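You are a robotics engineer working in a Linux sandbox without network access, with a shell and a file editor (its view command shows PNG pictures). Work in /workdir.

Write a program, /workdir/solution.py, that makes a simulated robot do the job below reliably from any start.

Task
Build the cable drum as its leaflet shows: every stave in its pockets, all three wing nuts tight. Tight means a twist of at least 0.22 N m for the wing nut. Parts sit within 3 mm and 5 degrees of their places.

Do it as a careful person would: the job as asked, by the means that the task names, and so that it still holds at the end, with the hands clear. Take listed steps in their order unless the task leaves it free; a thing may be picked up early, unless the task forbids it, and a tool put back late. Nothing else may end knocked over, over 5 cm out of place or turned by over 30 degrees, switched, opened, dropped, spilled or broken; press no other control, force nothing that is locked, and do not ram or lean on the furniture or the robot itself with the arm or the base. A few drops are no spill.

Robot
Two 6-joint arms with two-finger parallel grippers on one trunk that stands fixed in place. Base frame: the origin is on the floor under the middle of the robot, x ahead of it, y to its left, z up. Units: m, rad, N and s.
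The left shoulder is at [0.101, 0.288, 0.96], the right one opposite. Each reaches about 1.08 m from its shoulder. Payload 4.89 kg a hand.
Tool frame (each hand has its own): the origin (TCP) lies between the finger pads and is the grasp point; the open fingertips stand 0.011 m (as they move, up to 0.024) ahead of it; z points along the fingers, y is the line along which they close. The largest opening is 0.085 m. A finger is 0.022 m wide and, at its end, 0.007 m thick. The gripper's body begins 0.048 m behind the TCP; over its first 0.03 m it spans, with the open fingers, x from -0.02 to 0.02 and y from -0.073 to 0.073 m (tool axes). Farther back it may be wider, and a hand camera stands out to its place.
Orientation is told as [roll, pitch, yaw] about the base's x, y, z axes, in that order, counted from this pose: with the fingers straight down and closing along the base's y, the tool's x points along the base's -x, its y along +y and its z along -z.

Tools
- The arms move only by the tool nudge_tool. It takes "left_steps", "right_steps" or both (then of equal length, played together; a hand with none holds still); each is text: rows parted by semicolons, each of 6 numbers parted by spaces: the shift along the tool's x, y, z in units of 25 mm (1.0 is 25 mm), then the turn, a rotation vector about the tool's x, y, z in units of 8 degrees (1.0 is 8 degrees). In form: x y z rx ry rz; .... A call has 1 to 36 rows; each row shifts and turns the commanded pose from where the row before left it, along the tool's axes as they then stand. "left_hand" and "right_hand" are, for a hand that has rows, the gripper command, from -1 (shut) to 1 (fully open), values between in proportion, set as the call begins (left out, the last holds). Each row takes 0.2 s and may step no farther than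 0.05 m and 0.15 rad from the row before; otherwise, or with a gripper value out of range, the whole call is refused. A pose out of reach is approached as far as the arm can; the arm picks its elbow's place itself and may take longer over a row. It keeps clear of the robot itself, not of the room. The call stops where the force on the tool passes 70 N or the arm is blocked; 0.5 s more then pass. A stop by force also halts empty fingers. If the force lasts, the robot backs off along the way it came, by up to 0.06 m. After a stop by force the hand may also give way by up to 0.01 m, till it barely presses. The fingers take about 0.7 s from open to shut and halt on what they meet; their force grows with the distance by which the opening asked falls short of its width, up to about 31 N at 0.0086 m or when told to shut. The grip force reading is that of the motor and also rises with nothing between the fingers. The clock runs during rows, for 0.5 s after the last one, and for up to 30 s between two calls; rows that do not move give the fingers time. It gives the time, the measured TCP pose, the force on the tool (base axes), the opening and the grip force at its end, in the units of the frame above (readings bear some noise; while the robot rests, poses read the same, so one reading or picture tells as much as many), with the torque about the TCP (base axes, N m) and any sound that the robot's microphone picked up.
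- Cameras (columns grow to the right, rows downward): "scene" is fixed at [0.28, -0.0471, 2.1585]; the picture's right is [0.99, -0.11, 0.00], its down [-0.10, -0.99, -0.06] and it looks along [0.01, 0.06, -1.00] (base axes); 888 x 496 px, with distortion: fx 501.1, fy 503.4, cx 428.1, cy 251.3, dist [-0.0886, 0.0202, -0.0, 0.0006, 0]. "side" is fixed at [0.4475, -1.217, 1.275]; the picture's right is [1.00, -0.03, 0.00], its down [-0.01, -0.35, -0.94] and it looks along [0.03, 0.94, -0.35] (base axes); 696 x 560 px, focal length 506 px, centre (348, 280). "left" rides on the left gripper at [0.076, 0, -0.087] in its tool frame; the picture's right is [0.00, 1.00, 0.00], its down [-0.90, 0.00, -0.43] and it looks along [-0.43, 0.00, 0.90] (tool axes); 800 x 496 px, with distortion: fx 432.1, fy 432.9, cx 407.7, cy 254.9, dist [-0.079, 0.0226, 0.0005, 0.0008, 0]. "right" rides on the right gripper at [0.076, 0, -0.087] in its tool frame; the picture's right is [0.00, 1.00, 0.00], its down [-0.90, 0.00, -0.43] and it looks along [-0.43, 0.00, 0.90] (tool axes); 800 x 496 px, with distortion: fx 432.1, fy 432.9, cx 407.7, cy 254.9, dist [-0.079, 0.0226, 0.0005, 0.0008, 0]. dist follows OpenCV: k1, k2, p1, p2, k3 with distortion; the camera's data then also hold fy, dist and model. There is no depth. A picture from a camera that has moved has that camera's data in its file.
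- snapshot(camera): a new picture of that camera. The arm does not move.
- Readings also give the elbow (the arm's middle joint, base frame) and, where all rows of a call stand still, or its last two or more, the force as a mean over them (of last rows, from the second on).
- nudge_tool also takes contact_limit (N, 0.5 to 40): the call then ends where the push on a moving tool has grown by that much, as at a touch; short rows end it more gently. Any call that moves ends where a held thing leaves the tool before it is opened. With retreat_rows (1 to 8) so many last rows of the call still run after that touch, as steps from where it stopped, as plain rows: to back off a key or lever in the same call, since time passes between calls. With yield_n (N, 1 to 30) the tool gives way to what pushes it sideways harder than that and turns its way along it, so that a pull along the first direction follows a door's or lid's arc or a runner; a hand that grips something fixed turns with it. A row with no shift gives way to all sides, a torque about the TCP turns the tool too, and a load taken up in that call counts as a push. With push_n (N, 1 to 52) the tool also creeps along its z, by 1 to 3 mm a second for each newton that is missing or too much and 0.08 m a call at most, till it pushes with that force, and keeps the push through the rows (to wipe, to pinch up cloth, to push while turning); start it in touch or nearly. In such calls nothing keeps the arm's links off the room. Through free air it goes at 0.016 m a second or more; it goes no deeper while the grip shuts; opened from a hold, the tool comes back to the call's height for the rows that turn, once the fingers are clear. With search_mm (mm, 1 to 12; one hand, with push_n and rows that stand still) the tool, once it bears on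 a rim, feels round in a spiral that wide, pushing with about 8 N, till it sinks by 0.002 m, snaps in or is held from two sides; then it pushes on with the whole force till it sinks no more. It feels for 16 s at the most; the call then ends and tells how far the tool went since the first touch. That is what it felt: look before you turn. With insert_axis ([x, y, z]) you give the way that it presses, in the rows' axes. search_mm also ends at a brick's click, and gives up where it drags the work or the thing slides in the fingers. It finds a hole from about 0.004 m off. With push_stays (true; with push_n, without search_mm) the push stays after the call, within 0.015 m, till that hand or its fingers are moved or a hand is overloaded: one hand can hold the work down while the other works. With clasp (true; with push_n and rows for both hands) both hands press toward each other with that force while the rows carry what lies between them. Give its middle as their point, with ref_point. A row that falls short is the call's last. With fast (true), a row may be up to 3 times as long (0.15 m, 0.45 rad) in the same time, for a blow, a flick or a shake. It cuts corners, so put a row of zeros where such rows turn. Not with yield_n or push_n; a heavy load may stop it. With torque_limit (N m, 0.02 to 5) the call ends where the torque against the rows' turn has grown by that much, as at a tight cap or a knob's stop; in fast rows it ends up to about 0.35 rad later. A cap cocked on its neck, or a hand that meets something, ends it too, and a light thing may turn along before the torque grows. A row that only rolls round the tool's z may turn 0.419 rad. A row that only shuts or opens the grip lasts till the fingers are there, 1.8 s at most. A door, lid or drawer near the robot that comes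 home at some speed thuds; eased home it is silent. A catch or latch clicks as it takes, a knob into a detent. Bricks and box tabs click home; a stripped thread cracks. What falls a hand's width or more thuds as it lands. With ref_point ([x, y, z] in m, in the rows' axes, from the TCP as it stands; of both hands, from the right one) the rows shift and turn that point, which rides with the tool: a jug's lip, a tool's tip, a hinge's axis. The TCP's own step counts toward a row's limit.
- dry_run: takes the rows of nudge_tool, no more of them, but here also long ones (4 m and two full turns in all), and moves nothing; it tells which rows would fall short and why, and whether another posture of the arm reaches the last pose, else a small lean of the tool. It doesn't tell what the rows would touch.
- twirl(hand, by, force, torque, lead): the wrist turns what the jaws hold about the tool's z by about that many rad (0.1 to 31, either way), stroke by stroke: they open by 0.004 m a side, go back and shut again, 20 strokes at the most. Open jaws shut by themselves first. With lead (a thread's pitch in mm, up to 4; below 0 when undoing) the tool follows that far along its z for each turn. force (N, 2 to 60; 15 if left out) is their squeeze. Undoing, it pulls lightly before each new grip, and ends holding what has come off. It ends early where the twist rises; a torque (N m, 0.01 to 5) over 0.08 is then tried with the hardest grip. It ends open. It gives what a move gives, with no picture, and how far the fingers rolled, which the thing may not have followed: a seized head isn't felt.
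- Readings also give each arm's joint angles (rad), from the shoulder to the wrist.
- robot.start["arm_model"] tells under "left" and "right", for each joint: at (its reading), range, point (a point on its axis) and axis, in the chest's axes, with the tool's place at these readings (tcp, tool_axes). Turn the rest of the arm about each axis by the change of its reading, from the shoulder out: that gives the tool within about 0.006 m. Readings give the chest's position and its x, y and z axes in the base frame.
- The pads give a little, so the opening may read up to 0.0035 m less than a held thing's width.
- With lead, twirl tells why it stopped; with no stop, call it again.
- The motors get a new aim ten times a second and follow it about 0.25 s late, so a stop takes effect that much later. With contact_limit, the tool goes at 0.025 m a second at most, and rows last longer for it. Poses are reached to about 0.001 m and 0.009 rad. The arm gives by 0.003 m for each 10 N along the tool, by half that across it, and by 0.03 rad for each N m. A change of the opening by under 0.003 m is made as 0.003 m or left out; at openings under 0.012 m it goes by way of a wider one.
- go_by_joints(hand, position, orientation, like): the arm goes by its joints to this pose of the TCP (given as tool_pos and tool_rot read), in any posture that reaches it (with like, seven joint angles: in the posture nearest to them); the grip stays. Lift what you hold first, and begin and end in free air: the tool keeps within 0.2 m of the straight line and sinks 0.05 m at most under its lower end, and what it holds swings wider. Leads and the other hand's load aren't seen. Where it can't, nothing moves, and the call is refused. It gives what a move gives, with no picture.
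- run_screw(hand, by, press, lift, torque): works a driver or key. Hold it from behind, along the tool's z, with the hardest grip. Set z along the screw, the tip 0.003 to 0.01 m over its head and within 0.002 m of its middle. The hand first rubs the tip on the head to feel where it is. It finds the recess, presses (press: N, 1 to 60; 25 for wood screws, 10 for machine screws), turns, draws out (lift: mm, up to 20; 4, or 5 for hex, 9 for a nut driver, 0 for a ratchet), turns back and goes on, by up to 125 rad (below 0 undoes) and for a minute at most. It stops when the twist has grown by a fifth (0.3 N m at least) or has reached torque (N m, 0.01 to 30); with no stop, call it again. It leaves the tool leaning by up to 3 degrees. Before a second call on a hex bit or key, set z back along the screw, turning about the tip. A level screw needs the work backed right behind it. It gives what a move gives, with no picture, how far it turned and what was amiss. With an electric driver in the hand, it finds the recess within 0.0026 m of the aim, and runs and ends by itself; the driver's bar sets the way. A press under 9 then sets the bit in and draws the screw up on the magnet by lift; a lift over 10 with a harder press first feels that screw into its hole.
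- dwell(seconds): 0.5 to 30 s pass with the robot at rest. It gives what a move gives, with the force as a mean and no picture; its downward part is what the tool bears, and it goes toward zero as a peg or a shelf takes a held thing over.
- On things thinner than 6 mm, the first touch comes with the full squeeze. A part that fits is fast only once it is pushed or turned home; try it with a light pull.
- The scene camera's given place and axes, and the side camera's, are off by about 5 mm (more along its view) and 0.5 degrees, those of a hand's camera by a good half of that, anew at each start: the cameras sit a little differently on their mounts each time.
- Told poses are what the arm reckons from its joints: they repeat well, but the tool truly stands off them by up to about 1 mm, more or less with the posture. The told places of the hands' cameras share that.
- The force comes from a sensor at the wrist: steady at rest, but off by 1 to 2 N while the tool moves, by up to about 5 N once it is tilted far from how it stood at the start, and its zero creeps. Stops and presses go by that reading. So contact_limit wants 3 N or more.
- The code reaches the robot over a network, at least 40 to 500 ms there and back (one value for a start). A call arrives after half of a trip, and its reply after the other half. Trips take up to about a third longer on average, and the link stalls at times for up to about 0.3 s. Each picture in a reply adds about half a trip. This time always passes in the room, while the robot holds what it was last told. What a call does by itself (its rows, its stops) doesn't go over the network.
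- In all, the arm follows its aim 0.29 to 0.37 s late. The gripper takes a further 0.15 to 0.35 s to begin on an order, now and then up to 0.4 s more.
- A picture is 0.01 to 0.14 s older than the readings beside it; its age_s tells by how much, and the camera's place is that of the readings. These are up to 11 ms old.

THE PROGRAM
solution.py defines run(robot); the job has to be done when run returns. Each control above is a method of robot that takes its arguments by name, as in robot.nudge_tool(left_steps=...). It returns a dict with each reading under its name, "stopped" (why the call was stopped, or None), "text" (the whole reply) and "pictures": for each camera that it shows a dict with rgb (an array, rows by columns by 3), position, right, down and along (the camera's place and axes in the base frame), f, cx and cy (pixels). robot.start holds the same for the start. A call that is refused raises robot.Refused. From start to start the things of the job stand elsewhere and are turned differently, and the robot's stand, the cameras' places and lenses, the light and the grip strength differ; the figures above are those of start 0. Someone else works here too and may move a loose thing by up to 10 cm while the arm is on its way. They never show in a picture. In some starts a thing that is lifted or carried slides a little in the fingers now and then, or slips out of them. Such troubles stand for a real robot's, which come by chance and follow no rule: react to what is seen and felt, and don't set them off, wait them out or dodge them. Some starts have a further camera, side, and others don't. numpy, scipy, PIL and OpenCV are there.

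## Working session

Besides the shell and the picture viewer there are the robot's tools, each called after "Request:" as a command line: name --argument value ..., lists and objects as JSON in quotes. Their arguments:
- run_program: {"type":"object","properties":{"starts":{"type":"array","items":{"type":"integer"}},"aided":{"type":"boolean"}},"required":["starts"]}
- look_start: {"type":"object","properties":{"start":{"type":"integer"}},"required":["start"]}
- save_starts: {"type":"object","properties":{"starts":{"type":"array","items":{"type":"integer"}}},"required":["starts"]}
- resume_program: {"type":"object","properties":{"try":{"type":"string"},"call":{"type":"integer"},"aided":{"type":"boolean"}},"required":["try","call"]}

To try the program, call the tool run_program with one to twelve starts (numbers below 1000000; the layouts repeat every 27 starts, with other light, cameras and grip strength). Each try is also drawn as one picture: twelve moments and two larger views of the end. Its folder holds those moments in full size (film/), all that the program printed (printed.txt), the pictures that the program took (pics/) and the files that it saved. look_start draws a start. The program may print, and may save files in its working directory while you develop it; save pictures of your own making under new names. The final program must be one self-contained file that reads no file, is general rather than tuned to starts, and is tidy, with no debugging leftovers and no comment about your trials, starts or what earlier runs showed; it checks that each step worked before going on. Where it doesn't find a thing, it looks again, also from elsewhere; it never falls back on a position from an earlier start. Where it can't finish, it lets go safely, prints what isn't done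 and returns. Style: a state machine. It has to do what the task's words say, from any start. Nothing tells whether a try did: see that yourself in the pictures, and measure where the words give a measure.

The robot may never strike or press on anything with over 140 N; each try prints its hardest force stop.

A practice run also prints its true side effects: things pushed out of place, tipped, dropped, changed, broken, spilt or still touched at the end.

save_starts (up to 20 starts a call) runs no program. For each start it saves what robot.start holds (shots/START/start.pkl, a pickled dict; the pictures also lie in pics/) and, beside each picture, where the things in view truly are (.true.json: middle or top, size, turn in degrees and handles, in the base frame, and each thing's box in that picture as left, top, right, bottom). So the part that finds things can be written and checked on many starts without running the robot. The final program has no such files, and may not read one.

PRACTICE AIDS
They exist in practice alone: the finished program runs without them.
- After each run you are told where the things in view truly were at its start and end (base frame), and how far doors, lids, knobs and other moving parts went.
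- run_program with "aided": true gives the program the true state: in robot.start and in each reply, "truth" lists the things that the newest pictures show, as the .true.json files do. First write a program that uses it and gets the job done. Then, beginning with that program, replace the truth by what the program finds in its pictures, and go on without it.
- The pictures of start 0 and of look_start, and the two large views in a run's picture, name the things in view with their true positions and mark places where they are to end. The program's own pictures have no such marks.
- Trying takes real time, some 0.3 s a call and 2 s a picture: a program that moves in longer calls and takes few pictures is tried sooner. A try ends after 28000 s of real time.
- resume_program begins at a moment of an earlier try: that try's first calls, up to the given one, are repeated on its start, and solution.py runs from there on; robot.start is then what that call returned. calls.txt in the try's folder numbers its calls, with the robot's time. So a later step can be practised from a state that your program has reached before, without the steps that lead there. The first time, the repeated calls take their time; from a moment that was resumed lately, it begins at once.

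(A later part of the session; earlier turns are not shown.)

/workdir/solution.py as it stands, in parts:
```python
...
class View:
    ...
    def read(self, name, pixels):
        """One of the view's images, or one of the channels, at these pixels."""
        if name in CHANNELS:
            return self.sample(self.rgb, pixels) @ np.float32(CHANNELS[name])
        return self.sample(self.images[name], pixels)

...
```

View /workdir/v/a.png

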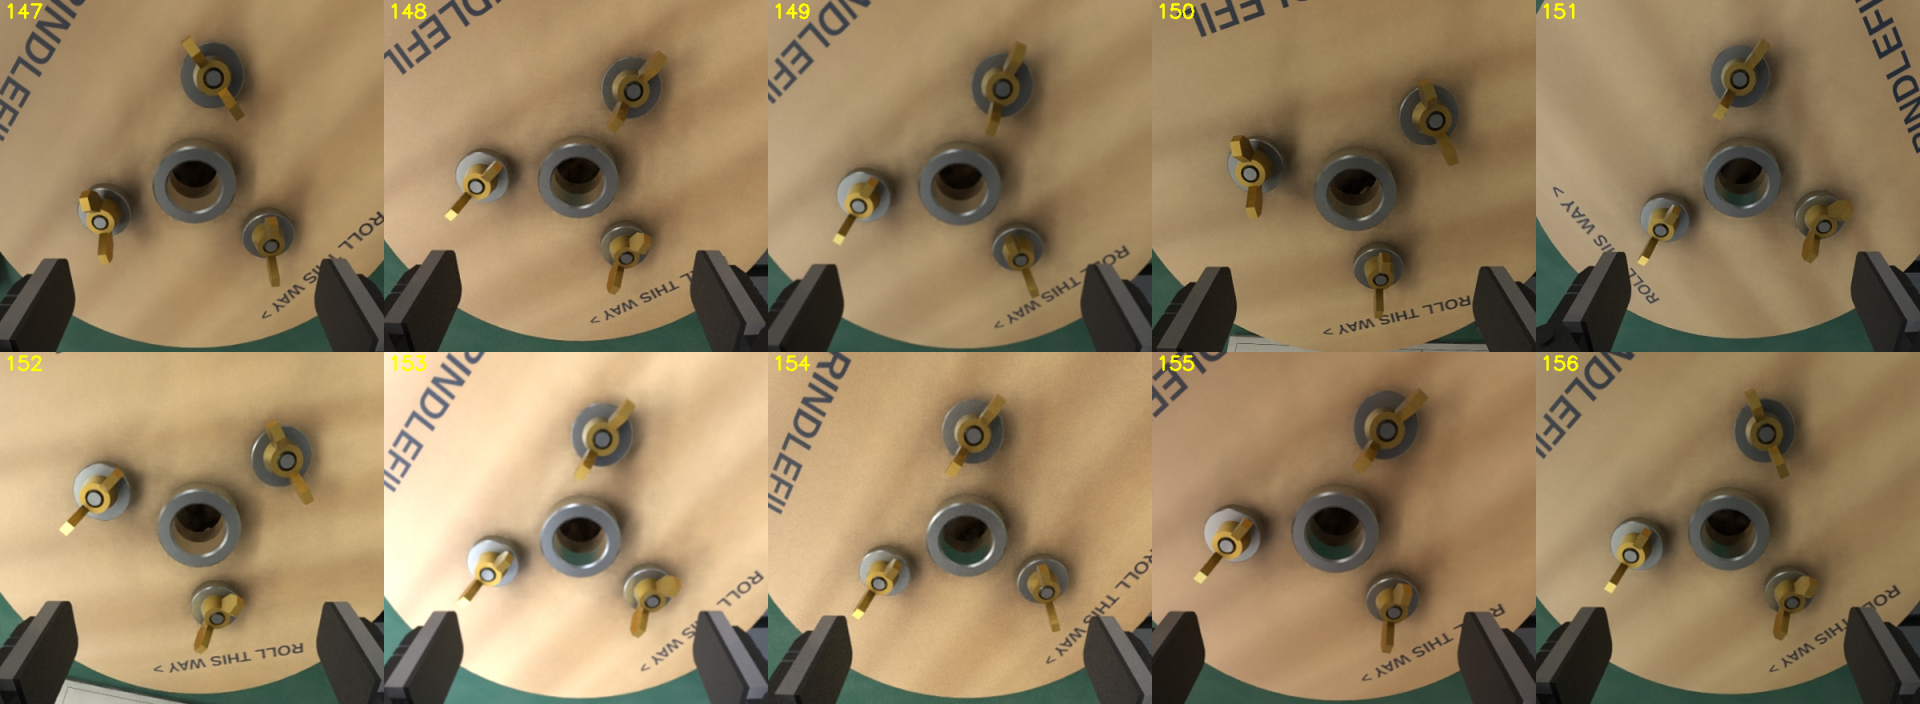

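View /workdir/runs/029_start152/film.png

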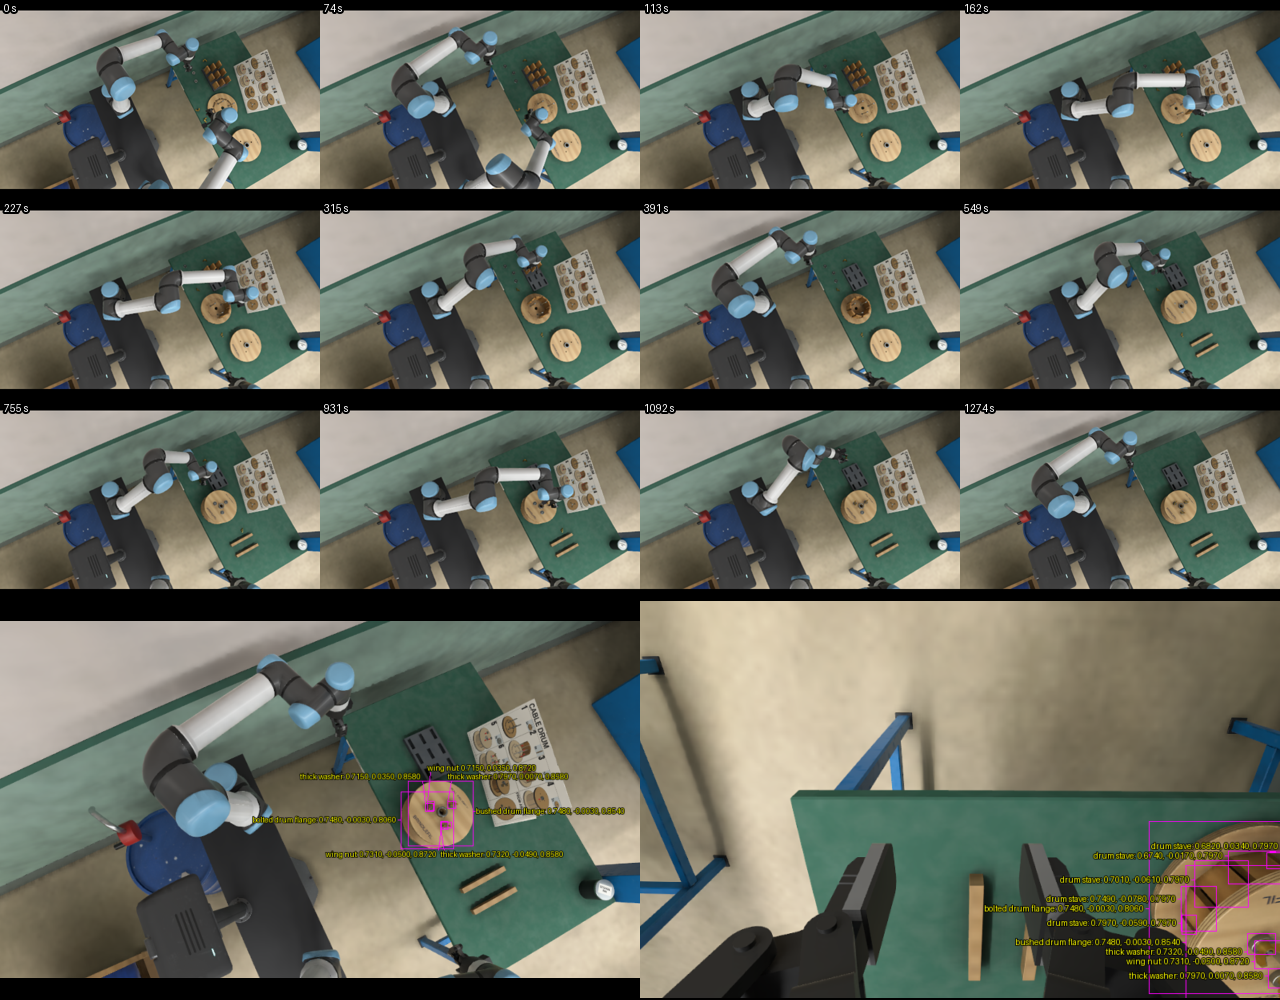

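```bash
cd /workdir; cmp solution.py runs/029_start153/solution.py && echo "same as tried"; grep -nE "open\(|pickle|truth|imwrite|imread|import os|import sys|json|debug|TODO|trial|start [0-9]|sleep" solution.py; echo "-- prints"; grep -n "print(" solution.py; echo "-- comments"; grep -nE "#" solution.py | grep -v -- "-----" | cut -c1-170; echo "-- troubles"; cat runs/029_start*/printed.txt | sort | uniq -c | sort -rn; python3 - <<'E'
import ast,re
s=open('/workdir/solution.py').read();t=ast.parse(s)
names=[n.name for n in ast.walk(t) if isinstance(n,(ast.FunctionDef,ast.ClassDef))]+[x.id for n in t.body if isinstance(n,ast.Assign) for tg in n.targets for x in ast.walk(tg) if isinstance(x,ast.Name)]
print('used once only:',[n for n in names if len(re.findall(r'\b'+n+r'\b',s,re.I))<2])
E
```

```text
same as tried
-- prints
1798:            print(f"{state.name}: {trouble}")
1992:        print(f"No {kind} is in sight and in reach; the drum is drawn aside.")
2158:            print("The nut has not caught the thread.")
2218:        print("The drum is built." if self.done else
-- comments
33:COVER_H = STAVE_L - 2 * POCKET_D + FLANGE_T     # top face of the top flange over that of the base
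34:BOLT_OUT = BOLT_H - COVER_H                     # how far the bolts stand out of the top flange
140:# A flange's pose: the middle of its top face, with x toward a bolt or a bolt hole.
149:ARM_BASE = np.array([0.06, -0.42, 0.96])        # of the right arm; the left one mirrors it
229:MAT = np.array([0.63, 1.0, 0.83])               # colour of the bench mat once a camera's cast is taken out
230:CHANNELS = {"red": (1, 0, 0),                   # wood against the mat and against holes
231:            "bare": (1, -MAT[0], 0),            # anything but the mat
232:            "warm": (0.5, 0.5, -(1 + MAT[0]) / (2 * MAT[2])),       # wood and brass against the mat
233:            "brass": (0.3, 0.3, -1)}            # brass and staves against the flanges
248:        amber = np.clip(14 * (0.52 - blue / (red + 1)), -1, 1)      # staves and nuts are more amber than the flanges
249:        is_warm = warm > np.where(red > 0.92 * np.percentile(red, 99.9), 0.12, 0.2)     # overexposed wood is pale
428:# On edge, a washer's faces mirror the ground and only the top of its rim shows.
647:        self.pose = pose @ Pose(ORIGIN, rx(np.pi)) if kind == "stave" and pose.R[2, 2] < 0 else pose    # its ends are alike
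776:# A nut rests on its side, upright, on its wing tips, rolled toward a wing, on one wing or upside down: tilt and roll.
936:        self.loose = []                     # staves, washers and nuts that are not built in yet
937:        self.table = self.clutter = None    # maps: the bench top, and the heights of things unknown
938:        self.fixtures = None                # map: the bulky things that stood there from the beginning
940:        self.filled = set()                 # pockets with a stave
942:        self.washered, self.nutted, self.snug, self.tight = set(), set(), set(), set()      # bolts
1181:Grasp = namedtuple("Grasp", "tool width opening slack", defaults=[0.004])   # slack: how much narrower the part may prove
1182:Transfer = namedtuple("Transfer", "side part grasp goal")                   # without a goal the part is built in
1183:Drag = namedtuple("Drag", "side handle turn site")                          # handle: a point of the base; turn: the tool's
1184:Push = namedtuple("Push", "side start end on_top")                          # start, end: poses of the tool
1302:        rolled, tips, wings = abs(part.roll) > 0.1, pose(EZ * NUT_WIDEST), level(pose.R[:, 0])        # a low tip needs a level pad
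1398:    there = Terrain(bench, None if part.kind == "stave" else part, reserved)        # a stave may hide something
1564:Load = namedtuple("Load", "kind held width")        # held: the part's pose in the tool frame
1565:# How a held part shows, how exactly it is gripped, and the ways (tool axis, reach, step) in which it may slide.
1772:# Where the hands look from, round by round: x, y, z, then heading and tilt in degrees.
1779:SNUG, TIGHT = 0.15, 0.3         # N m; the task asks for 0.22
1781:PATIENCE, TROUBLE_COST, SEARCH_COST = 400, 10, 70       # steps without progress; what a trouble and a search count for
2060:        held.p[::2] = (arm.pose.inv() @ part.pose).p[::2]       # across the pads the fingers have centred it
-- troubles
     10 The drum is built.
      5 START_NUT: the nut sits askew in the fingers
      2 STAGE: the nut has slipped
      1 TIGHTEN_NUT: stopped in row 1 (left hand): the held thing left the tool; the commanded pose is now the measured one
      1 STAGE: the washer has slipped
      1 SET_WASHER: the washer has slipped
      1 SET_COVER: the cover has slipped
      1 PICK: the washer is not where it was
      1 PICK: the nut is not where it was
      1 PICK: the nut has slipped
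      1 PICK: the cover is not where it was
used once only: ['__matmul__', '__call__']
```

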